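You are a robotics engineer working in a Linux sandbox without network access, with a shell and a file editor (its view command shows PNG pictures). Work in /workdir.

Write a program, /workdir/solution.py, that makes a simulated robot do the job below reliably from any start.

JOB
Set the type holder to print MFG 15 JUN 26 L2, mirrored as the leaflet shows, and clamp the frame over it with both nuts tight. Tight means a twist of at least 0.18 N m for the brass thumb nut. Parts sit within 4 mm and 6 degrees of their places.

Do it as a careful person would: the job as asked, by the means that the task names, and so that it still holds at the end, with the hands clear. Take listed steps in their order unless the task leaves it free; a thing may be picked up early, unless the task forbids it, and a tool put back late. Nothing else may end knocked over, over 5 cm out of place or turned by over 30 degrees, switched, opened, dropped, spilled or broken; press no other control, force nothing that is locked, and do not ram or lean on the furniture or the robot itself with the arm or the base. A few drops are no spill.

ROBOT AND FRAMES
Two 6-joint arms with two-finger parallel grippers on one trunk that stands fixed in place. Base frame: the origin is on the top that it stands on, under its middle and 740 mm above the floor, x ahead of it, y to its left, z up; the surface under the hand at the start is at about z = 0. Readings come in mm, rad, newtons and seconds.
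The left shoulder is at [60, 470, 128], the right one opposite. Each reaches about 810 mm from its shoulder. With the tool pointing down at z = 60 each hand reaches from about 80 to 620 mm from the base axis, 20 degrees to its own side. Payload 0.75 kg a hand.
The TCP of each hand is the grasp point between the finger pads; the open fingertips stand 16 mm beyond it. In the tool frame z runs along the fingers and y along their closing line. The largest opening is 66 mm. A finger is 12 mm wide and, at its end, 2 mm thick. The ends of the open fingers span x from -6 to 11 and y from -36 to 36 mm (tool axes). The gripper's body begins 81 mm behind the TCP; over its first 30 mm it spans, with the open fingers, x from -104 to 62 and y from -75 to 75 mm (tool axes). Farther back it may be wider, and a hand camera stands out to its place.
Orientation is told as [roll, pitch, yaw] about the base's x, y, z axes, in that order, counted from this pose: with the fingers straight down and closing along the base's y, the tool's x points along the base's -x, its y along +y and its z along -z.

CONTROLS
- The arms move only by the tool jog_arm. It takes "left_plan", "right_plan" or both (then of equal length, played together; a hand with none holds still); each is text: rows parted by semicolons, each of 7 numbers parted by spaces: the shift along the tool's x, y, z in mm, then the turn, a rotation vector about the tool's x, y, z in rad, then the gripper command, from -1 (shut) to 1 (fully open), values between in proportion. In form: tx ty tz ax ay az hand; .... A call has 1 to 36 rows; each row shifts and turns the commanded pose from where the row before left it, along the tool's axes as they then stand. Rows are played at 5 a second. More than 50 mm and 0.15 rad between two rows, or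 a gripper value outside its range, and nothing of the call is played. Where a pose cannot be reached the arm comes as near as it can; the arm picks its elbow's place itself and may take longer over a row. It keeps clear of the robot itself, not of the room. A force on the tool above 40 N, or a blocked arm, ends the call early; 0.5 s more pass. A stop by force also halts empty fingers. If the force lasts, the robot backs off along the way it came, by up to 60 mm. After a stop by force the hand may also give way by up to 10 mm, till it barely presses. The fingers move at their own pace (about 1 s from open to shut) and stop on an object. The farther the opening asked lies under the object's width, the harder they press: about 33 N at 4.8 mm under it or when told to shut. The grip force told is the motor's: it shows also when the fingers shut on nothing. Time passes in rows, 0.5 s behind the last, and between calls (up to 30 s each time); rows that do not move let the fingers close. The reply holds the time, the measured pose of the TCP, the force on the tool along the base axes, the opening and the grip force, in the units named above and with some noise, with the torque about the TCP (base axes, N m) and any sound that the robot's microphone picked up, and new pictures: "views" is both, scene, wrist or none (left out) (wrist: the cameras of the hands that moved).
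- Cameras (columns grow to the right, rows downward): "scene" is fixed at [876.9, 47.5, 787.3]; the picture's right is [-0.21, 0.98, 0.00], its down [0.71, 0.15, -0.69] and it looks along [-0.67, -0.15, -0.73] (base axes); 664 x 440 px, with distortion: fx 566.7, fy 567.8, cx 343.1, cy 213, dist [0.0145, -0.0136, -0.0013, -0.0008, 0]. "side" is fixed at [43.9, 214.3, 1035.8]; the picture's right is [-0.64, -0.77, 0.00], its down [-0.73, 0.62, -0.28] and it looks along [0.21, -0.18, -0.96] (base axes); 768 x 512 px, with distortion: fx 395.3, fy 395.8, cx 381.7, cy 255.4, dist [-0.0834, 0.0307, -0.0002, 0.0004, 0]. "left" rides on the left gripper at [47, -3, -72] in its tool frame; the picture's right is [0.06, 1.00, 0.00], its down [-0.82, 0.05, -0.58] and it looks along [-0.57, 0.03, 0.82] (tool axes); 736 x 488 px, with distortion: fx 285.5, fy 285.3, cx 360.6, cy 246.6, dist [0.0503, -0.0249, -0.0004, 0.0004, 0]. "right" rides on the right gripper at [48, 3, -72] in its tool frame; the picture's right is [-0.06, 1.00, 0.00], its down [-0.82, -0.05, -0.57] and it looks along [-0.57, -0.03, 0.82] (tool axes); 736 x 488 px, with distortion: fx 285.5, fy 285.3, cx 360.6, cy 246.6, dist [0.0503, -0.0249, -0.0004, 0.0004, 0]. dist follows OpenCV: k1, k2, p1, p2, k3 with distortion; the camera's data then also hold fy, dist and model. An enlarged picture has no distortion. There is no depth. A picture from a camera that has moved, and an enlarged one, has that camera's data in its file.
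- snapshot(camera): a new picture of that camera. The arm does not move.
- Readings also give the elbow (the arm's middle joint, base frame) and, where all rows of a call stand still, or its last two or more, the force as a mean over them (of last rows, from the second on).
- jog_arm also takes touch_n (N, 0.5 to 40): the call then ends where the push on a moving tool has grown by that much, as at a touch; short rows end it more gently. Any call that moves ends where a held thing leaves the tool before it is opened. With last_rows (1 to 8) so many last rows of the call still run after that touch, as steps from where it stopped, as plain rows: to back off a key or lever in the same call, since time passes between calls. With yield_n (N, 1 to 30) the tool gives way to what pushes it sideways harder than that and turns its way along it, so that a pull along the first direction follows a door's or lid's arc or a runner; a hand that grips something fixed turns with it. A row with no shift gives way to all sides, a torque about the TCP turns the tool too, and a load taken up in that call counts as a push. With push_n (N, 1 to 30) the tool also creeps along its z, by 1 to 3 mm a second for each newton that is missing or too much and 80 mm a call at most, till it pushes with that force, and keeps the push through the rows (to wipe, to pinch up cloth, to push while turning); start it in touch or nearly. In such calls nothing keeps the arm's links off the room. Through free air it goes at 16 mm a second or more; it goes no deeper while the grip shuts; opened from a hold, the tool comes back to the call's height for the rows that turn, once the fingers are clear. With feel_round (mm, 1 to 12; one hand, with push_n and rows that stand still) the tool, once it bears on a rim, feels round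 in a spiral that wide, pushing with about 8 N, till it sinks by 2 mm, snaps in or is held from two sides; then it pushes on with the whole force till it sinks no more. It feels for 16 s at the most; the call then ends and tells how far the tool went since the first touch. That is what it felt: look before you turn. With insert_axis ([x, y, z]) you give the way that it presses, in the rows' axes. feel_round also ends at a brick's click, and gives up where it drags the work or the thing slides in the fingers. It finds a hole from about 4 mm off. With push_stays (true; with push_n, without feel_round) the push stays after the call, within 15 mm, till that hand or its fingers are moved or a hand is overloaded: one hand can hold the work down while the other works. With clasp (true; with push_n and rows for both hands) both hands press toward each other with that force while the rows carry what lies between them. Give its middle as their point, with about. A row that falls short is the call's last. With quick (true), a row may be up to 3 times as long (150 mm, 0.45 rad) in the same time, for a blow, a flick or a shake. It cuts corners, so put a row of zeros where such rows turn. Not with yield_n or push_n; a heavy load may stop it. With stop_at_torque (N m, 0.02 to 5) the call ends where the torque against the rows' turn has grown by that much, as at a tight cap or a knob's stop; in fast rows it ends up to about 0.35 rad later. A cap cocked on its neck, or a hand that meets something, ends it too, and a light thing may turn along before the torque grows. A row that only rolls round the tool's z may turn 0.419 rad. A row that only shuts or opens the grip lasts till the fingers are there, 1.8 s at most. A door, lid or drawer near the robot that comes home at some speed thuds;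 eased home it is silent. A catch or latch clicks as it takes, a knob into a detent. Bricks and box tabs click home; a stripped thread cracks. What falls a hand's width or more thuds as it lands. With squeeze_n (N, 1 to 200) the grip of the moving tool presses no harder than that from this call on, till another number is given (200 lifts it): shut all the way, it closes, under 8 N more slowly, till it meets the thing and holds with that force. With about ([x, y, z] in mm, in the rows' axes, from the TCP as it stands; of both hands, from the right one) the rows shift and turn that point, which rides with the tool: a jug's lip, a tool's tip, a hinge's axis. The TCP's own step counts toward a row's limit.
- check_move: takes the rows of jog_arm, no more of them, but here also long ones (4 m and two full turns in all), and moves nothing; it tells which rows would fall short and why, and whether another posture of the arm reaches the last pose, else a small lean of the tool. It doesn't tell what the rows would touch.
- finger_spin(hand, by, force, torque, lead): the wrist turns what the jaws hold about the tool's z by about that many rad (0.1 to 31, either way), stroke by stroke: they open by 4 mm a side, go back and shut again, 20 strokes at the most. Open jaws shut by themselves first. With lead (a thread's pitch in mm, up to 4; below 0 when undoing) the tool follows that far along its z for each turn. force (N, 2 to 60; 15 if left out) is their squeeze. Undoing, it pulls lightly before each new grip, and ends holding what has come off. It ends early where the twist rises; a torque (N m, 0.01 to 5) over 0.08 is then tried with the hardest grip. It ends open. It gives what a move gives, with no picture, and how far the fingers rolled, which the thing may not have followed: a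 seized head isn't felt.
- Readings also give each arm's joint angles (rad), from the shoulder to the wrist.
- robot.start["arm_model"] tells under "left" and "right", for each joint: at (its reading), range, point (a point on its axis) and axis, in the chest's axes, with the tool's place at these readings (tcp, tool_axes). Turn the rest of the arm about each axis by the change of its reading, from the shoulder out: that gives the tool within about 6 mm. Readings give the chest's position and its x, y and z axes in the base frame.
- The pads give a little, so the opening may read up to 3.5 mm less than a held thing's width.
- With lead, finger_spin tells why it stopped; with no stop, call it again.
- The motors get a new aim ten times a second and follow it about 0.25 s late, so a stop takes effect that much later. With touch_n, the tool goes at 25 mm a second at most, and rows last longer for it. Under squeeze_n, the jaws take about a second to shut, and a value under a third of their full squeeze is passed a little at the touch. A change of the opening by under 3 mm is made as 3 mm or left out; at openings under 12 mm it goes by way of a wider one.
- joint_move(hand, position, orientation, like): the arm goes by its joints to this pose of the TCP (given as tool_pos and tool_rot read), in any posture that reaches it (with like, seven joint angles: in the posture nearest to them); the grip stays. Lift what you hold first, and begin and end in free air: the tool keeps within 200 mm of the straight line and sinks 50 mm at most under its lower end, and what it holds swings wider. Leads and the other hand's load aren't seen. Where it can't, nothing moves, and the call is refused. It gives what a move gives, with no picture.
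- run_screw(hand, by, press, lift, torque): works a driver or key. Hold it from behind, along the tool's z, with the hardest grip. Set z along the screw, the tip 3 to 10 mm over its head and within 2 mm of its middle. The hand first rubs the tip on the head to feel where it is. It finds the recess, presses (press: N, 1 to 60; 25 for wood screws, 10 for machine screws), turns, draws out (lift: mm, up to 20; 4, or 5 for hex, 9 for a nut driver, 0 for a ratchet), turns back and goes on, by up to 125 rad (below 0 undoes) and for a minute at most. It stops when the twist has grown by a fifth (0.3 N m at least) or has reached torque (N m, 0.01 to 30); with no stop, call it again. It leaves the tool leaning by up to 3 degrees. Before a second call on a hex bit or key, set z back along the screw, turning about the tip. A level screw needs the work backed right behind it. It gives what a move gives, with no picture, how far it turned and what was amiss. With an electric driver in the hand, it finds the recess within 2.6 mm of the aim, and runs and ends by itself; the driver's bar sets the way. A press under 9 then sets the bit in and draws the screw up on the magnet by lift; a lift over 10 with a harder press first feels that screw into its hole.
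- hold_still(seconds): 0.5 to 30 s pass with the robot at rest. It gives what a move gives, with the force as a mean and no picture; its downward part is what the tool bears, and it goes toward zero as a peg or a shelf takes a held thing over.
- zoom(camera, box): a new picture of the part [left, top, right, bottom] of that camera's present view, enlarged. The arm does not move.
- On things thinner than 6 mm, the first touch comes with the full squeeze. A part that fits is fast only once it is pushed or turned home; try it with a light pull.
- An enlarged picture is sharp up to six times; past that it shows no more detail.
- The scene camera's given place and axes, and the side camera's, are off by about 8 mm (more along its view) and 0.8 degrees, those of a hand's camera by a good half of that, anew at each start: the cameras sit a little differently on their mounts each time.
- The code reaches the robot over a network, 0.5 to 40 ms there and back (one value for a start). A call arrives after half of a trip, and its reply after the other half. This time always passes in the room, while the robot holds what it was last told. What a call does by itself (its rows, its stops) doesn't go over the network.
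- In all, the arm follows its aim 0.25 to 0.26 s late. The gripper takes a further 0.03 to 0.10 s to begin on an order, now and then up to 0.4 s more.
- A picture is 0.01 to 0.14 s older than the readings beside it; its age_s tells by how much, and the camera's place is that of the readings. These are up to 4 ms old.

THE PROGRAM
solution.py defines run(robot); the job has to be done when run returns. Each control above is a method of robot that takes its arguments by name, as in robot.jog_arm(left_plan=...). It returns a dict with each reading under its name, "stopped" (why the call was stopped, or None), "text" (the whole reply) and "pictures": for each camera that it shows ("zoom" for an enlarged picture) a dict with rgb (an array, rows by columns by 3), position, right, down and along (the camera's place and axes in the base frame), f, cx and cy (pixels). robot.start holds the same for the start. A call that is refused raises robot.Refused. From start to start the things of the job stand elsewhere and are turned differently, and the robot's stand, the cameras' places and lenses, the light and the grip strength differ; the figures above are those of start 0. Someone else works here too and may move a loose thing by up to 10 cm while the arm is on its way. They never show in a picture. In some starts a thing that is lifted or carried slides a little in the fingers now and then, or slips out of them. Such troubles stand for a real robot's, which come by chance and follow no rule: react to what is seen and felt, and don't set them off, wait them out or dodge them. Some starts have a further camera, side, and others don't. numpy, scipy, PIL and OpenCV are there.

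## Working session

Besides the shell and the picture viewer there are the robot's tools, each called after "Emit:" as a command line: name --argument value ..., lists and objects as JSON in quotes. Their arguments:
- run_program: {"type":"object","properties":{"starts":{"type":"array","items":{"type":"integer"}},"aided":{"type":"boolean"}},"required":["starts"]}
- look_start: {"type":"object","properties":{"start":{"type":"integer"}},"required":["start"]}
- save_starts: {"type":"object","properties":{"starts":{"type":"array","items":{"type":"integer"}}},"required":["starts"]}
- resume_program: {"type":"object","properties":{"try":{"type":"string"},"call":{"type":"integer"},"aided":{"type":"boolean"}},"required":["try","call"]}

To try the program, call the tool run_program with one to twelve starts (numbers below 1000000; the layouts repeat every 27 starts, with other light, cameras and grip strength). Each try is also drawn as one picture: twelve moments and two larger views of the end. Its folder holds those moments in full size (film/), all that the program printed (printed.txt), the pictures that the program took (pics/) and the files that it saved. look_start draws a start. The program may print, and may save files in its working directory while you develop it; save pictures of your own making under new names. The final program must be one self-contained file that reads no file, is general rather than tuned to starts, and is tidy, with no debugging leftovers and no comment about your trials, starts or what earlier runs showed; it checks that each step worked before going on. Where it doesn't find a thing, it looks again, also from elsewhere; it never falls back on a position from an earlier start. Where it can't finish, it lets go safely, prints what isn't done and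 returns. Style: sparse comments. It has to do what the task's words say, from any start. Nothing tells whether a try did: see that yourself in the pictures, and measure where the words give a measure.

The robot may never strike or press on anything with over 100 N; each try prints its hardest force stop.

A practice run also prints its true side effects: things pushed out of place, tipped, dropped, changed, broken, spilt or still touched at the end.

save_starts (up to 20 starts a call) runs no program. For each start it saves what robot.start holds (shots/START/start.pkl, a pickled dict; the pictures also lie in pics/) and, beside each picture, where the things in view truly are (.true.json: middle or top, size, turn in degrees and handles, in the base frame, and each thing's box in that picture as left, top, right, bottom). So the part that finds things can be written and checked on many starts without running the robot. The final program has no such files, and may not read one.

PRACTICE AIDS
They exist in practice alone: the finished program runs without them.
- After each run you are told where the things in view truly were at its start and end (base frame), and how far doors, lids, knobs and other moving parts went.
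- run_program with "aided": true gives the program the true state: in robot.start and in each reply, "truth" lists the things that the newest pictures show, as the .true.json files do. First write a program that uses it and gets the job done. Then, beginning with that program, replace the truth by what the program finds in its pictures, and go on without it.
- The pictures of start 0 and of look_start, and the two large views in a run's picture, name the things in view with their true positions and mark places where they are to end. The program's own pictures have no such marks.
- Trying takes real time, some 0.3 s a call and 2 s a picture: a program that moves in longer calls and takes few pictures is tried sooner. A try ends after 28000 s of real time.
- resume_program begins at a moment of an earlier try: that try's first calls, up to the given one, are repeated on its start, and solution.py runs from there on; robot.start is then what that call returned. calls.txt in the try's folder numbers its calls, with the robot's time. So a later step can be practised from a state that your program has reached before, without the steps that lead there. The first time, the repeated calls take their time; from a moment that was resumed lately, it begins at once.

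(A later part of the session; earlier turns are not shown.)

View /workdir/tmp/a.png

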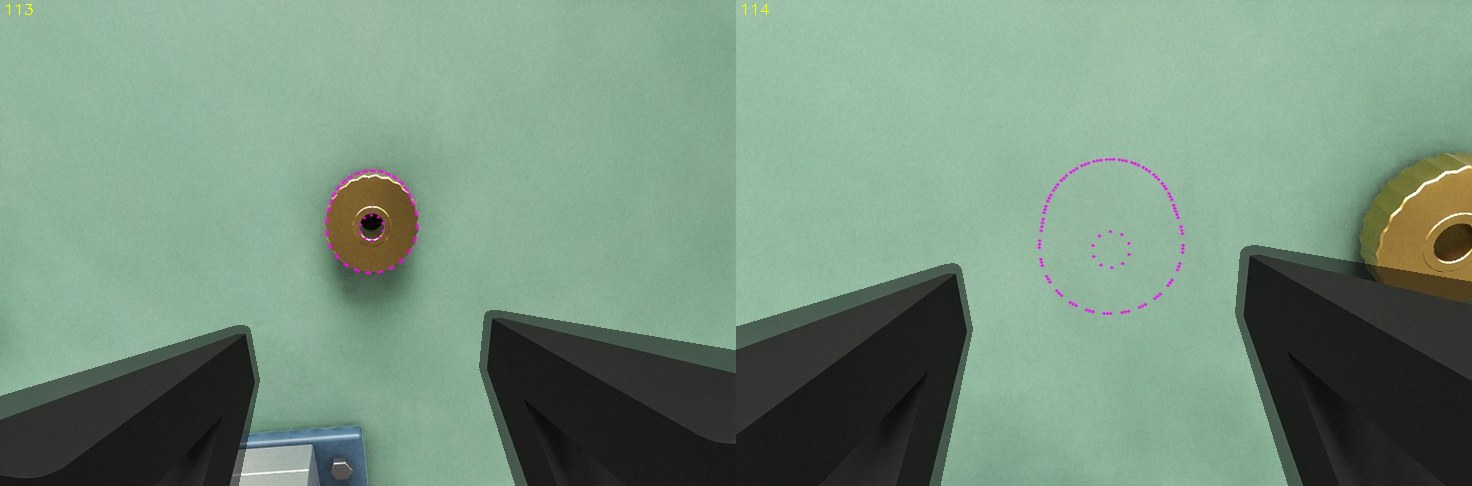

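```bash
cd /workdir && wc -l src/*.py && cat src/10_geo.py src/20_pic.py src/30_models.py
```

```text
   71 src/10_geo.py
  211 src/20_pic.py
  236 src/30_models.py
  139 src/35_find.py
  300 src/40_arm.py
  205 src/50_bench.py
  192 src/60_sorts.py
  114 src/70_frame.py
  218 src/80_nuts.py
   34 src/90_run.py
 1720 total
"""Sets MFG 15 JUN 26 L2 in the type holder, lays the frame over it and tightens both nuts.

Lengths are in mm and angles in rad; a pose is a 4 x 4 matrix. A part's x runs along the
line of type towards its first word, its y away from the label and its z up.
"""
from functools import lru_cache, partial

import cv2
import numpy as np
from scipy.spatial.transform import Rotation

X, Y, Z = np.eye(3)
FINGERS_DOWN = np.diag([-1.0, 1.0, -1.0])
TABLE_LOW, TABLE_SIZE = (-40, -560), (600, 1080)


def rot(vector):
    return cv2.Rodrigues(np.asarray(vector, float))[0]


def rotvec(matrix):
    return Rotation.from_matrix(matrix[:3, :3]).as_rotvec()


def pose(place=(0, 0, 0), turn=np.eye(3)):
    T = np.eye(4)
    T[:3, :3], T[:3, 3] = turn, place
    return T


def flat(x, y, z, yaw):
    return pose((x, y, z), rot(Z * yaw))


def shifted(T, by):
    return pose(T[:3, 3] + by, T[:3, :3])


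def inv(T):
    return pose(-T[:3, :3].T @ T[:3, 3], T[:3, :3].T)


def carry(T, points):
    return np.asarray(points, float) @ T[:3, :3].T + T[:3, 3]


def yaw_of(T):
    return np.arctan2(T[1, 0], T[0, 0])


def wrap(angle, period=2 * np.pi):
    return (angle + period / 2) % period - period / 2


def norm(v):
    return float(np.linalg.norm(v))


def unit(v):
    return v / np.maximum(np.linalg.norm(v, axis=-1, keepdims=True), 1e-9)


def upright(axes):
    u, _, v = np.linalg.svd(np.array(axes, float).T)
    return u @ v


def levelling(up):
    """The smallest turn that brings the direction up onto z."""
    axis = np.cross(up, Z)
    return rot(unit(axis) * np.arctan2(norm(axis), up[2]))


class Picture:
    """An undistorted picture, its camera's pose and a mask of what can be seen in it."""

    def __init__(self, data, camera=None):
        self.K = np.array([[data["f"], 0, data["cx"]], [0, data.get("fy", data["f"]), data["cy"]], [0, 0, 1.0]])
        rgb = np.ascontiguousarray(data["rgb"], np.uint8)
        self.h, self.w = rgb.shape[:2]
        self.free = np.ones((self.h, self.w), np.uint8)
        if data.get("dist") is not None:
            maps = cv2.initUndistortRectifyMap(self.K, np.array(data["dist"], float), None, self.K,
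                                               (self.w, self.h), cv2.CV_32FC1)
            rgb = cv2.remap(rgb, *maps, cv2.INTER_CUBIC, borderMode=cv2.BORDER_REPLICATE)
            self.free = cv2.remap(self.free, *maps, cv2.INTER_NEAREST)
        self.rgb = rgb
        self.soft = cv2.GaussianBlur(rgb.astype(np.float32), (0, 0), 0.8)
        self.told = pose(data["position"], upright([data["right"], data["down"], data["along"]]))
        self.camera = self.told if camera is None else camera
        self._distances = None

    @property
    def eye(self):
        return self.camera[:3, 3]

    def pixels(self, points):
        c = carry(inv(self.camera), points)
        return c[..., :2] / np.maximum(c[..., 2:], 1.0) * np.diag(self.K)[:2] + self.K[:2, 2]

    def on_level(self, pixels, z):
        xy = (np.asarray(pixels, float) - self.K[:2, 2]) / np.diag(self.K)[:2]
        rays = np.concatenate([xy, np.ones_like(xy[..., :1])], -1) @ self.camera[:3, :3].T
        return self.eye + rays * (z - self.eye[2]) / np.minimum(rays[..., 2:], -1e-3)

    def scale(self, point):
        """Pixels to the millimetre at that point."""
        return self.K[0, 0] / max(carry(inv(self.camera), point)[2], 20.0)

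    def shows(self, pixels, margin=3, free=None):
        u, v = np.moveaxis(np.rint(np.clip(pixels, -9, 9999)).astype(int), -1, 0)
        inside = (u >= margin) & (v >= margin) & (u < self.w - margin) & (v < self.h - margin)
        free = self.free if free is None else free
        return inside & (free[np.clip(v, 0, self.h - 1), np.clip(u, 0, self.w - 1)] > 0)

    def without(self, *bodies, grow=3):
        """The mask of what can be seen past these convex bodies, each given by its corners."""
        free = self.free.copy()
        for corners in bodies:
            blank(free, cv2.convexHull(np.clip(self.pixels(corners), -5000, 5000).astype(np.int32)), grow)
        return free

    def sample(self, pixels, image=None):
        p = np.asarray(pixels, np.float32)
        grid = p.reshape(-1, p.shape[-2], 2)
        out = cv2.remap(self.soft if image is None else image, grid, None, cv2.INTER_LINEAR,
                        borderMode=cv2.BORDER_REPLICATE)
        return out.reshape(p.shape[:-1] + out.shape[2:])

    def from_above(self, image, z, scale, hidden=0.0):
        """The image laid on the table's level z; a pixel's column and row are its x and y."""
        x, y = (np.arange(0, size * scale, dtype=np.float32) / scale + low for low, size in zip(TABLE_LOW, TABLE_SIZE))
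        M = (self.K @ inv(self.camera)[:3]).astype(np.float32)
        u, v, depth = (m[0] * x + (m[1] * y + m[2] * np.float32(z) + m[3])[:, None] for m in M)
        depth = np.maximum(depth, np.float32(1e-3))
        maps = np.clip(u / depth, -9, 9999), np.clip(v / depth, -9, 9999)
        seen = cv2.remap(self.free, *maps, cv2.INTER_NEAREST) > 0
        return np.where(seen, cv2.remap(image, *maps, cv2.INTER_LINEAR), np.float32(hidden)), seen

    def tint(self, weights):
        """A weighted sum of red, green and blue, as a share of the brightness."""
        return self.soft @ np.array(weights, np.float32) / (self.soft.max(2) + 30)

    def distances(self):
        """For eight directions, each pixel's distance to an edge that faces that way."""
        if self._distances is None:
            image = cv2.GaussianBlur(self.soft, (0, 0), 0.7)
            gx, gy = cv2.Sobel(image, -1, 1, 0), cv2.Sobel(image, -1, 0, 1)
            best = (gx * gx + gy * gy).argmax(2)[..., None]
            gx, gy = np.take_along_axis(gx, best, 2)[..., 0], np.take_along_axis(gy, best, 2)[..., 0]
            low = float(np.clip(2.5 * np.median(np.hypot(gx, gy)), 10, 24))
            edges = cv2.Canny((gx * 8).astype(np.int16), (gy * 8).astype(np.int16), low * 8, low * 16,
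                              L2gradient=True) > 0
            facing = np.arctan2(gy, gx)
            self._distances = np.stack([
                cv2.distanceTransform((~(edges & (abs(wrap(facing - k * np.pi / 8, np.pi)) < 0.33))).astype(np.uint8),
                                      cv2.DIST_L2, 3) for k in range(8)])
        return self._distances

    def edge_offsets(self, pixels, normals, reach):
        """How far along each normal the likeliest edge lies, and its contrast."""
        steps = np.arange(-reach - 1, reach + 1.01, 0.5)
        line = pixels[:, None] + steps[:, None] * normals[:, None]
        along = (normals[:, ::-1] * [1, -1])[:, None]
        profile = sum(self.sample(line + k * along) for k in (-1.5, 0, 1.5)) / 3
        slope = np.linalg.norm(profile[:, 2:] - profile[:, :-2], axis=2)
        before, here, after, steps = slope[:, :-2], slope[:, 1:-1], slope[:, 2:], steps[2:-2]
        peaks = np.where((here >= before) & (here > after), here, 0)
        pick = np.arange(len(pixels)), (np.sqrt(peaks) * np.exp(-(steps / reach) ** 2)).argmax(1)
        curve = np.minimum(before[pick] - 2 * here[pick] + after[pick], -1e-6)
        return steps[pick[1]] + np.clip(0.25 * (before[pick] - after[pick]) / curve, -0.5, 0.5), peaks[pick]


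def blank(mask, outline, grow):
    outline = np.asarray(outline, np.int32).reshape(-1, 1, 2)
    cv2.fillPoly(mask, [outline], 0)
    cv2.polylines(mask, [outline], True, 0, 2 * grow + 1)


class Fit:
    """Fits a part's pose to the edges in a picture.

    model(eye) gives the part's visible edges for an eye in the part's frame. The pose may
    differ from the guess by about spread: shifts and turns in the part's axes, about pivot.
    """

    def __init__(self, picture, model, guess, spread, pivot=(0, 0, 0), free=None):
        self.picture, self.model, self.spread = picture, model, np.array(spread, float)
        self.free = picture.free if free is None else free
        self.pivot, self.guess = np.array(pivot, float), guess
        self.rng = np.random.default_rng(0)
        self.pose, self.change, self.error, self.score, self.count = guess, np.zeros(6), self.spread, 0.0, 0

    def moved(self, change):
        return self.guess @ pose(self.pivot + change[:3], rot(change[3:])) @ pose(-self.pivot)

    def points(self, change, most, visible=True):
        T, picture = self.moved(change), self.picture
        edges = np.array(self.model(carry(inv(T), picture.eye)), float)
        ends = picture.pixels(carry(T, edges))
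        counts = np.clip(np.linalg.norm(ends[:, 1] - ends[:, 0], axis=1) / 4, 1, 80).astype(int)
        which = np.repeat(np.arange(len(edges)), counts)
        share = np.concatenate([(np.arange(n) + 1) / (n + 1) for n in counts])[:, None]
        along = edges[which, 1] - edges[which, 0]
        points = edges[which, 0] + share * along
        pixels = picture.pixels(carry(T, points))
        tangents = unit(picture.pixels(carry(T, points + 0.01 * unit(along))) - pixels)
        keep = np.flatnonzero(picture.shows(pixels, 4, self.free) | (not visible))
        if len(keep) > most:
            weight = np.cumsum(counts[which[keep]] ** -0.5)
            keep = keep[np.unique(np.searchsorted(weight, (np.arange(most) + 0.5) / most * weight[-1]))]
        return points[keep], pixels[keep], tangents[keep, ::-1] * [1, -1]

    def projected(self, points, changes):
        M = self.picture.K @ inv(self.picture.camera)[:3] @ self.guess
        turns = M[:, :3] @ Rotation.from_rotvec(changes[:, 3:]).as_matrix()
        shifts = (self.pivot + changes[:, :3]) @ M[:, :3].T + M[:, 3]
        c = (points - self.pivot).astype(np.float32) @ turns.transpose(0, 2, 1).astype(np.float32)
        c += shifts[:, None].astype(np.float32)
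        return c[..., :2] / np.maximum(c[..., 2:], 1.0)

    def misfit(self, points, normals, changes, cap):
        picture = self.picture
        pixels = self.projected(points, changes)
        u = np.clip(pixels[..., 0] + 0.5, 0, picture.w - 1).astype(int)
        v = np.clip(pixels[..., 1] + 0.5, 0, picture.h - 1).astype(int)
        facing = np.rint(np.arctan2(normals[:, 1], normals[:, 0]) * 8 / np.pi).astype(int) % 8
        cost = np.minimum(picture.distances()[facing, v, u] / cap, 1)
        hidden = (self.free[v, u] == 0) | (u % (picture.w - 1) == 0) | (v % (picture.h - 1) == 0)
        return np.where(hidden, 0.7, cost).mean(1) + 0.002 * ((changes / self.spread) ** 2).sum(1)

    def search(self, starts=5):
        """Tries a grid of shifts and yaws, follows up the best and refines the winner."""
        points, _, normals = self.points(np.zeros(6), 110)
        if len(points) < 8:
            return self
        probe = self.projected(points, np.vstack([np.zeros(6), np.diag(self.spread) * 0.01]))
        travel = np.linalg.norm(probe[1:] - probe[0], axis=2).mean(1) * 100 + 1e-3
        gridded = [0, 1, 5]
        cap = max(3.0, (np.prod(np.maximum(4 * travel[gridded], 4)) / 6000) ** (1 / 3))
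        sides = [np.linspace(-2, 2, 2 * int(2 * travel[k] / cap + 0.5) + 1) * self.spread[k] * (4 * travel[k] >= cap)
                 for k in gridded]
        grid = np.zeros((int(np.prod([len(s) for s in sides])), 6))
        grid[:, gridded] = np.stack(np.meshgrid(*sides), -1).reshape(-1, 3)
        cost = self.misfit(points, normals, grid, 1.5 * cap)
        step = self.spread * np.minimum(cap / travel, 1)
        found = []
        for _ in range(starts):
            if np.isfinite(cost.min()):
                start = grid[cost.argmin()]
                found.append(self.descend(points, normals, start, step, cap))
                cost[(abs(grid - start) / step).max(1) < 1.7] = np.inf
        return self.refine(min(found, key=lambda f: f[0])[1])

    def descend(self, points, normals, change, step, cap):
        cover = np.diag(step * [1, 1, 1.5, 1.5, 1.5, 1]) ** 2
        for limit in np.geomspace(1.5 * cap, 2.5, 7):
            cloud = np.vstack([change, self.rng.multivariate_normal(change, cover, 250, method="cholesky")])
            cost = self.misfit(points, normals, cloud, limit)
            best = cloud[np.argsort(cost)[:25]]
            change, cover = (best[0] + best.mean(0)) / 2, 1.3 * np.cov(best.T) + 0.1 * cover
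        return cost.min(), change

    def refine(self, change=np.zeros(6), reaches=(4, 3, 2, 2)):
        for reach in reaches:
            points, pixels, normals = self.points(change, 500)
            if len(points) < 8:
                return self
            offsets, contrast = self.picture.edge_offsets(pixels, normals, reach)
            nudges = np.diag([0.1, 0.1, 0.1, 0.002, 0.002, 0.002])
            moves = self.projected(points, change + nudges) - self.projected(points, change - nudges)
            J = (moves * normals).sum(2).T / (2 * np.diag(nudges))
            step, prior = np.zeros(6), np.diag(self.spread ** -2.0)
            for width in (reach / 2, reach / 3, reach / 4, reach / 5):
                weights = np.clip(contrast / 4 - 0.5, 0, 1) / (1 + ((offsets - J @ step) / width) ** 2) ** 2
                H = J.T @ (J * weights[:, None]) + prior
                step = np.linalg.solve(H, J.T @ (weights * offsets) - prior @ change)
            change = change + step
        agree = (abs(offsets - J @ step) < 0.9) & (contrast > 2.5)
        self.change, self.pose, self.error = change, self.moved(change), np.sqrt(np.diag(np.linalg.inv(H)))
        self.score, self.count = float(agree.mean()), int(agree.sum())
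        return self


HOLDER_TOP, SLOT_DEPTH, SLOT_END, SLOT_SIDE, STUD_AT, STUD_HEIGHT = 36.0, 12.0, 79.35, 11.45, 112.0, 14.0
FRAME_THICKNESS, FRAME_RESTING = 5.0, 19.0
NUT_RADIUS, NUT_HEIGHT = 13.0, 11.0
CASE_FLOOR, SORT_HEIGHT, SHOULDER, FOOT_HEIGHT, FOOT_SIDE, BODY_SIDE, BEVEL = 4.0, 30.0, 28.0, 12.0, 11.0, 8.5, 0.8
FINGERTIP = np.array([3.7, 0, 16.0])

LINE = ["MFG", "1", "5", "JUN", "2", "6", "L", "2"]

# The faces as seen from above, in tenths of a mm; each outline has the raised part on its right.
GLYPHS = {
    "MFG": "142,-67 142,17 139,22 107,-21 73,26 72,-66 52,-66 52,63 71,63 108,15 144,63 162,64 162,-66; 4,-67 4,-8 "
           "-40,-9 -40,13 4,13 4,42 -40,42 -40,64 25,64 26,-66; -137,-68 -164,-59 -164,1 -121,1 -121,-21 -142,-21 "
           "-142,-40 -132,-45 -114,-46 -91,-36 -80,-19 -77,-2 -79,15 -92,33 -112,42 -131,42 -162,30 -162,54 -128,66 "
           "-94,61 -73,46 -60,25 -55,-1 -60,-28 -74,-49 -94,-63 -121,-69",
    "JUN": "-131,-36 -130,64 -114,64 -114,4 -111,-4 -51,65 -37,65 -37,-36 -54,-36 -54,35 -116,-35; 6,-34 -5,-26 "
           "-14,-13 -17,3 -16,65 1,64 1,-7 14,-18 32,-20 45,-15 53,-5 53,65 70,65 70,1 66,-16 56,-29 31,-37; 108,-67 "
           "98,-58 92,-45 91,65 109,65 109,-38 113,-48 128,-51 126,-68",
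    "JUL": "-114,-36 -114,-19 -71,-19 -71,65 -53,65 -53,-35; -10,-34 -20,-27 -30,-13 -33,2 -32,65 -15,64 -15,-6 "
           "-1,-18 17,-20 30,-15 37,-5 37,65 54,65 54,3 51,-14 40,-28 16,-38; 89,-67 76,-47 76,58 77,64 93,65 93,-36 "
           "96,-48 113,-52 110,-68",
    "EXP": "83,-68 83,-46 139,-45 139,-12 86,-12 87,10 138,11 138,43 84,42 85,65 162,65 162,-68; -66,-68 -9,0 -63,65 "
           "-32,65 7,19 45,64 74,65 21,1 80,-68 47,-68 6,-17 -37,-68; -101,-68 -101,-14 -137,-11 -151,-4 -161,10 "
           "-163,25 -160,40 -153,53 -135,64 -78,65 -77,-68; -101,9 -102,43 -121,43 -134,40 -139,30 -136,17 -126,10",
    "1": "-12,-69 -12,64 11,65 11,-68",
    "2": "-42,-68 -42,-45 1,-44 -22,-13 -32,9 -34,24 -29,46 -11,62 13,65 28,60 39,53 39,21 23,37 9,42 -7,37 -12,19 "
         "-3,-4 41,-63 43,-67",
    "3": "2,-68 -20,-63 -34,-43 -36,-18 -24,3 -31,15 -34,30 -30,46 -23,55 -10,62 10,65 31,60 31,37 27,36 9,42 -4,40"
         " -10,35 -10,21 1,13 14,12 14,-10 -5,-12 -12,-21 -13,-32 -7,-40 3,-45 18,-43 34,-35 34,-59 19,-66",
    "5": "-19,-64 -34,-45 -39,-26 -35,-7 -24,9 7,20 6,44 -33,43 -32,65 28,65 28,-5 -4,-6 -13,-15 -16,-27 -10,-38 "
         "9,-46 38,-36 38,-59 9,-69",
    "6": "-23,-64 -37,-46 -40,-28 -38,-13 -29,1 -15,9 9,11 -1,27 -25,47 -12,65 9,48 26,27 37,3 39,-21 36,-39 28,-54"
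         " 15,-63 -5,-67; 3,-45 13,-38 17,-29 16,-16 -1,-11 -15,-16 -19,-31 -10,-43",
    "7": "15,-67 -44,65 43,65 43,41 -4,41 -8,41 36,-58",
    "L": "-41,-68 -41,-46 16,-45 17,64 40,65 39,-67",
}


def loop(points):
    return list(zip(points, points[1:] + points[:1]))


def rectangle(x0, x1, y0, y1, z):
    return loop([(x0, y0, z), (x1, y0, z), (x1, y1, z), (x0, y1, z)])


def arc(x, y, z, radius, middle=0.0, half=np.pi, pieces=16):
    """Short tangents to a level circle."""
    angles = middle + half * ((2 * np.arange(pieces) + 1) / pieces - 1)
    out = np.stack([np.cos(angles), np.sin(angles), 0 * angles], 1)
    along = np.cross(Z, out) * radius * 0.1
    return list(zip((x, y, z) + radius * out - along, (x, y, z) + radius * out + along))


def cylinder(eye, x, y, bottom, top, radius, pieces=8):
    """The outline of an upright cylinder."""
    towards = np.arctan2(eye[1] - y, eye[0] - x)
    half = np.arccos(min(radius / max(np.hypot(eye[0] - x, eye[1] - y), 1e-6), 1))
    edges = arc(x, y, top, radius, towards + np.pi, np.pi - half, pieces)
    if half > 0.8:
        edges += arc(x, y, bottom, radius, towards, half, pieces)
        for angle in (towards - half, towards + half):
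            side = np.array([x + radius * np.cos(angle), y + radius * np.sin(angle), 0])
            edges.append((side + Z * bottom, side + Z * top))
    return edges


def block(x0, x1, y0, y1, z0, z1):
    return np.array([(x, y, z) for x in (x0, x1) for y in (y0, y1) for z in (z0, z1)], float)


def holder_base(eye):
    """The holder's base and label; the origin is the middle of the holder's top."""
    edges = []
    near, far = (eye[1] + (side - eye[1]) * (1 + 27.9 / max(eye[2], 1)) for side in (-22, 22))
    if near > -37:
        edges.append(((-75, -38, -27.9), (75, -38, -27.9)))
    if near > -34:
        edges += [((x, -38, -27.9), (x, min(near - 1, -24), -27.9)) for x in (-75, 75)]
    if near > -23:
        edges.append(((-75, -24, -27.9), (75, -24, -27.9)))
    if near > -39:
        level = -36 if eye[1] < -40 else -28.5
        edges += [((s * 82, -39.8, level), (s * 124, -39.8, level)) for s in (-1, 1)]
    if far < 38:
        level = -36 if eye[1] > 40 else -28.5
        edges.append(((-124, 39.8, level), (124, 39.8, level)))
    return edges


def holder_edges(eye):
    edges = holder_base(eye) + rectangle(-126, 126, -22, 22, 0) + rectangle(-SLOT_END, SLOT_END, -SLOT_SIDE, SLOT_SIDE, 0)
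    for x in (-STUD_AT, STUD_AT):
        edges += cylinder(eye, x, 0, 0, STUD_HEIGHT - 0.2, 2.9, 3)
    return edges


def framed_edges(eye):
    """The holder with the frame on it."""
    return holder_base(eye) + rectangle(-126, 126, -20, 20, FRAME_THICKNESS)


def stud_edges(eye):
    """The origin is the middle of the stud's top."""
    return cylinder(eye, 0, 0, FRAME_THICKNESS - STUD_HEIGHT, -0.2, 2.9)


def frame_edges(eye):
    """The origin is the middle of the frame's top."""
    edges = rectangle(-126, 126, -20, 20, 0) + rectangle(-80.5, 80.5, -9.35, 9.35, 0)
    for side in (-1, 1):
        edges += arc(side * STUD_AT, 0, 0, 3.8, pieces=8)
        if side * eye[1] > 20 + 0.1 * eye[2]:
            edges.append(((-126, side * 20, -4.8), (126, side * 20, -4.8)))
    return edges


def frame_bars():
    return [block(*x, *y, -FRAME_THICKNESS, 0) for x, y in (((-126, 126), (-20, -9.3)), ((-126, 126), (9.3, 20)),
                                                            ((-126, -80.5), (-20, 20)), ((80.5, 126), (-20, 20)))]


def finger_edges(opening):
    """The fingers' outline as the hand's camera sees it; the origin is the TCP."""
    edges = []
    for side in (-1, 1):
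        front, back, root, shoulder, heel = finger_corners(opening, side)[:5]
        edges += [(front, back), (back, root), (shoulder, heel)]
    return lambda eye: edges


def finger_corners(opening, side):
    corners = np.array([(8.8, 0, 16), (-1.3, 0, 16), (-7.8, 0, -24), (8.8, 1.2, 16), (11, 10.3, 0), (14.5, 25, -24),
                        (16, 40, -34), (10, 70, -34), (-15, 0, -72), (-15, 70, -72)])
    return (corners + (0, opening / 2, 0)) * (1, side, 1)


def hand_points(opening):
    """Points on the outside of the fingers and of the gripper's body."""
    fingers = [(x, side * (opening / 2 + out), z) for z, out in ((16, 2), (8, 7), (0, 11), (-12, 18), (-24, 25), (-36, 42))
               for x in (-7, 12) for side in (-1, 1)]
    return np.array(fingers + [(x, y, -81) for x in (-104, -50, 0, 62) for y in (-75, 0, 75)])


def box_outline(eye, low, high, bevel):
    """The outline of a box with rounded edges."""
    edges = []
    for a, b, c in ((0, 1, 2), (1, 2, 0), (2, 0, 1)):
        for signs in ((-1, -1), (-1, 1), (1, -1), (1, 1)):
            corner = np.where(np.array(signs) > 0, high[[b, c]], low[[b, c]])
            sight = (eye[[b, c]] - corner) * signs
            if sight[0] * sight[1] < 0:
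                ends = np.zeros((2, 3))
                ends[:, [b, c]] = corner + bevel * (unit(abs(sight[::-1])) - 1) * signs
                ends[:, a] = low[a] + bevel, high[a] - bevel
                edges.append(ends)
    return edges


def behind(eye, points, low, high):
    """Which points the box hides from the eye."""
    rays = points - eye
    rays = np.where(abs(rays) < 1e-9, 1e-9, rays)
    a, b = (low - eye) / rays, (high - eye) / rays
    return np.minimum(a, b).max(-1) < np.minimum(np.maximum(a, b).min(-1), 1)


def unhidden(eye, edges, boxes, pieces=5):
    edges = np.array(edges, float).reshape(-1, 2, 3)
    marks = edges[:, :1] + np.linspace(0, 1, pieces + 1)[:, None] * (edges[:, 1:] - edges[:, :1])
    parts = np.stack([marks[:, :-1], marks[:, 1:]], 2).reshape(-1, 2, 3)
    for low, high in boxes:
        parts = parts[~behind(eye, parts, low + 0.4, high - 0.4).any(1)]
    return list(parts)


def sort_width(name):
    return 36.0 if len(name) > 1 else 14.0


def sort_boxes(name):
    """A sort's foot and body; the origin is the middle of its underside."""
    half = sort_width(name) / 2
    return [(np.array([-half, -FOOT_SIDE, 0]), np.array([half, FOOT_SIDE, FOOT_HEIGHT])),
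            (np.array([-half, -BODY_SIDE, FOOT_HEIGHT]), np.array([half, BODY_SIDE, SHOULDER]))]


def sort_corners(name):
    half = sort_width(name) / 2
    return np.vstack([block(-half, half, -FOOT_SIDE, FOOT_SIDE, 0, FOOT_HEIGHT),
                      block(-half, half, -BODY_SIDE, BODY_SIDE, SHOULDER, SORT_HEIGHT)])


def glyph_outlines(name):
    return [np.array([p.split(",") for p in outline.split()], float) / 10 for outline in GLYPHS[name].split(";")]


def glyph_edges(eye, name):
    edges = []
    for outline in glyph_outlines(name):
        for a, b in loop(list(outline)):
            facing = (b - a)[0] * (eye[1] - a[1]) > (b - a)[1] * (eye[0] - a[0])
            z = SHOULDER if facing else SORT_HEIGHT
            edges.append(((*a, z), (*b, z)))
    return edges if eye[2] > SORT_HEIGHT else []


def sort_edges(name):
    def edges(eye):
        foot, body = sort_boxes(name)
        upper = [e for e in box_outline(eye, *body, BEVEL) if e[:, 2].max() > FOOT_HEIGHT + 1]
        return (glyph_edges(eye, name) + unhidden(eye, box_outline(eye, *foot, BEVEL), [body], 3)
                + unhidden(eye, upper, [foot], 2))
    return edges


def line_edges(row, holder=holder_edges):
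    """The holder with the sorts of this row in it, each given by its name and place."""
    def edges(eye):
        line = np.array([(-SLOT_END, -BODY_SIDE - 1, 0), (SLOT_END, BODY_SIDE + 1, SORT_HEIGHT - SLOT_DEPTH)])
        found = unhidden(eye, holder(eye), [line], 9)
        for name, u in row:
            place = np.array([u, 0, -SLOT_DEPTH])
            found += list(np.array(glyph_edges(eye - place, name)).reshape(-1, 2, 3) + place)
        return found
    return edges


def nut_corners():
    return np.array([point for z in (0, -NUT_HEIGHT) for point, _ in arc(0, 0, z, NUT_RADIUS)])


def nut_edges(eye):
    """The origin is the middle of the nut's top."""
    return cylinder(eye, 0, 0, -NUT_HEIGHT + 0.3, -0.4, NUT_RADIUS - 0.38, 14) + arc(0, 0, 0, 3.3, pieces=10)
```

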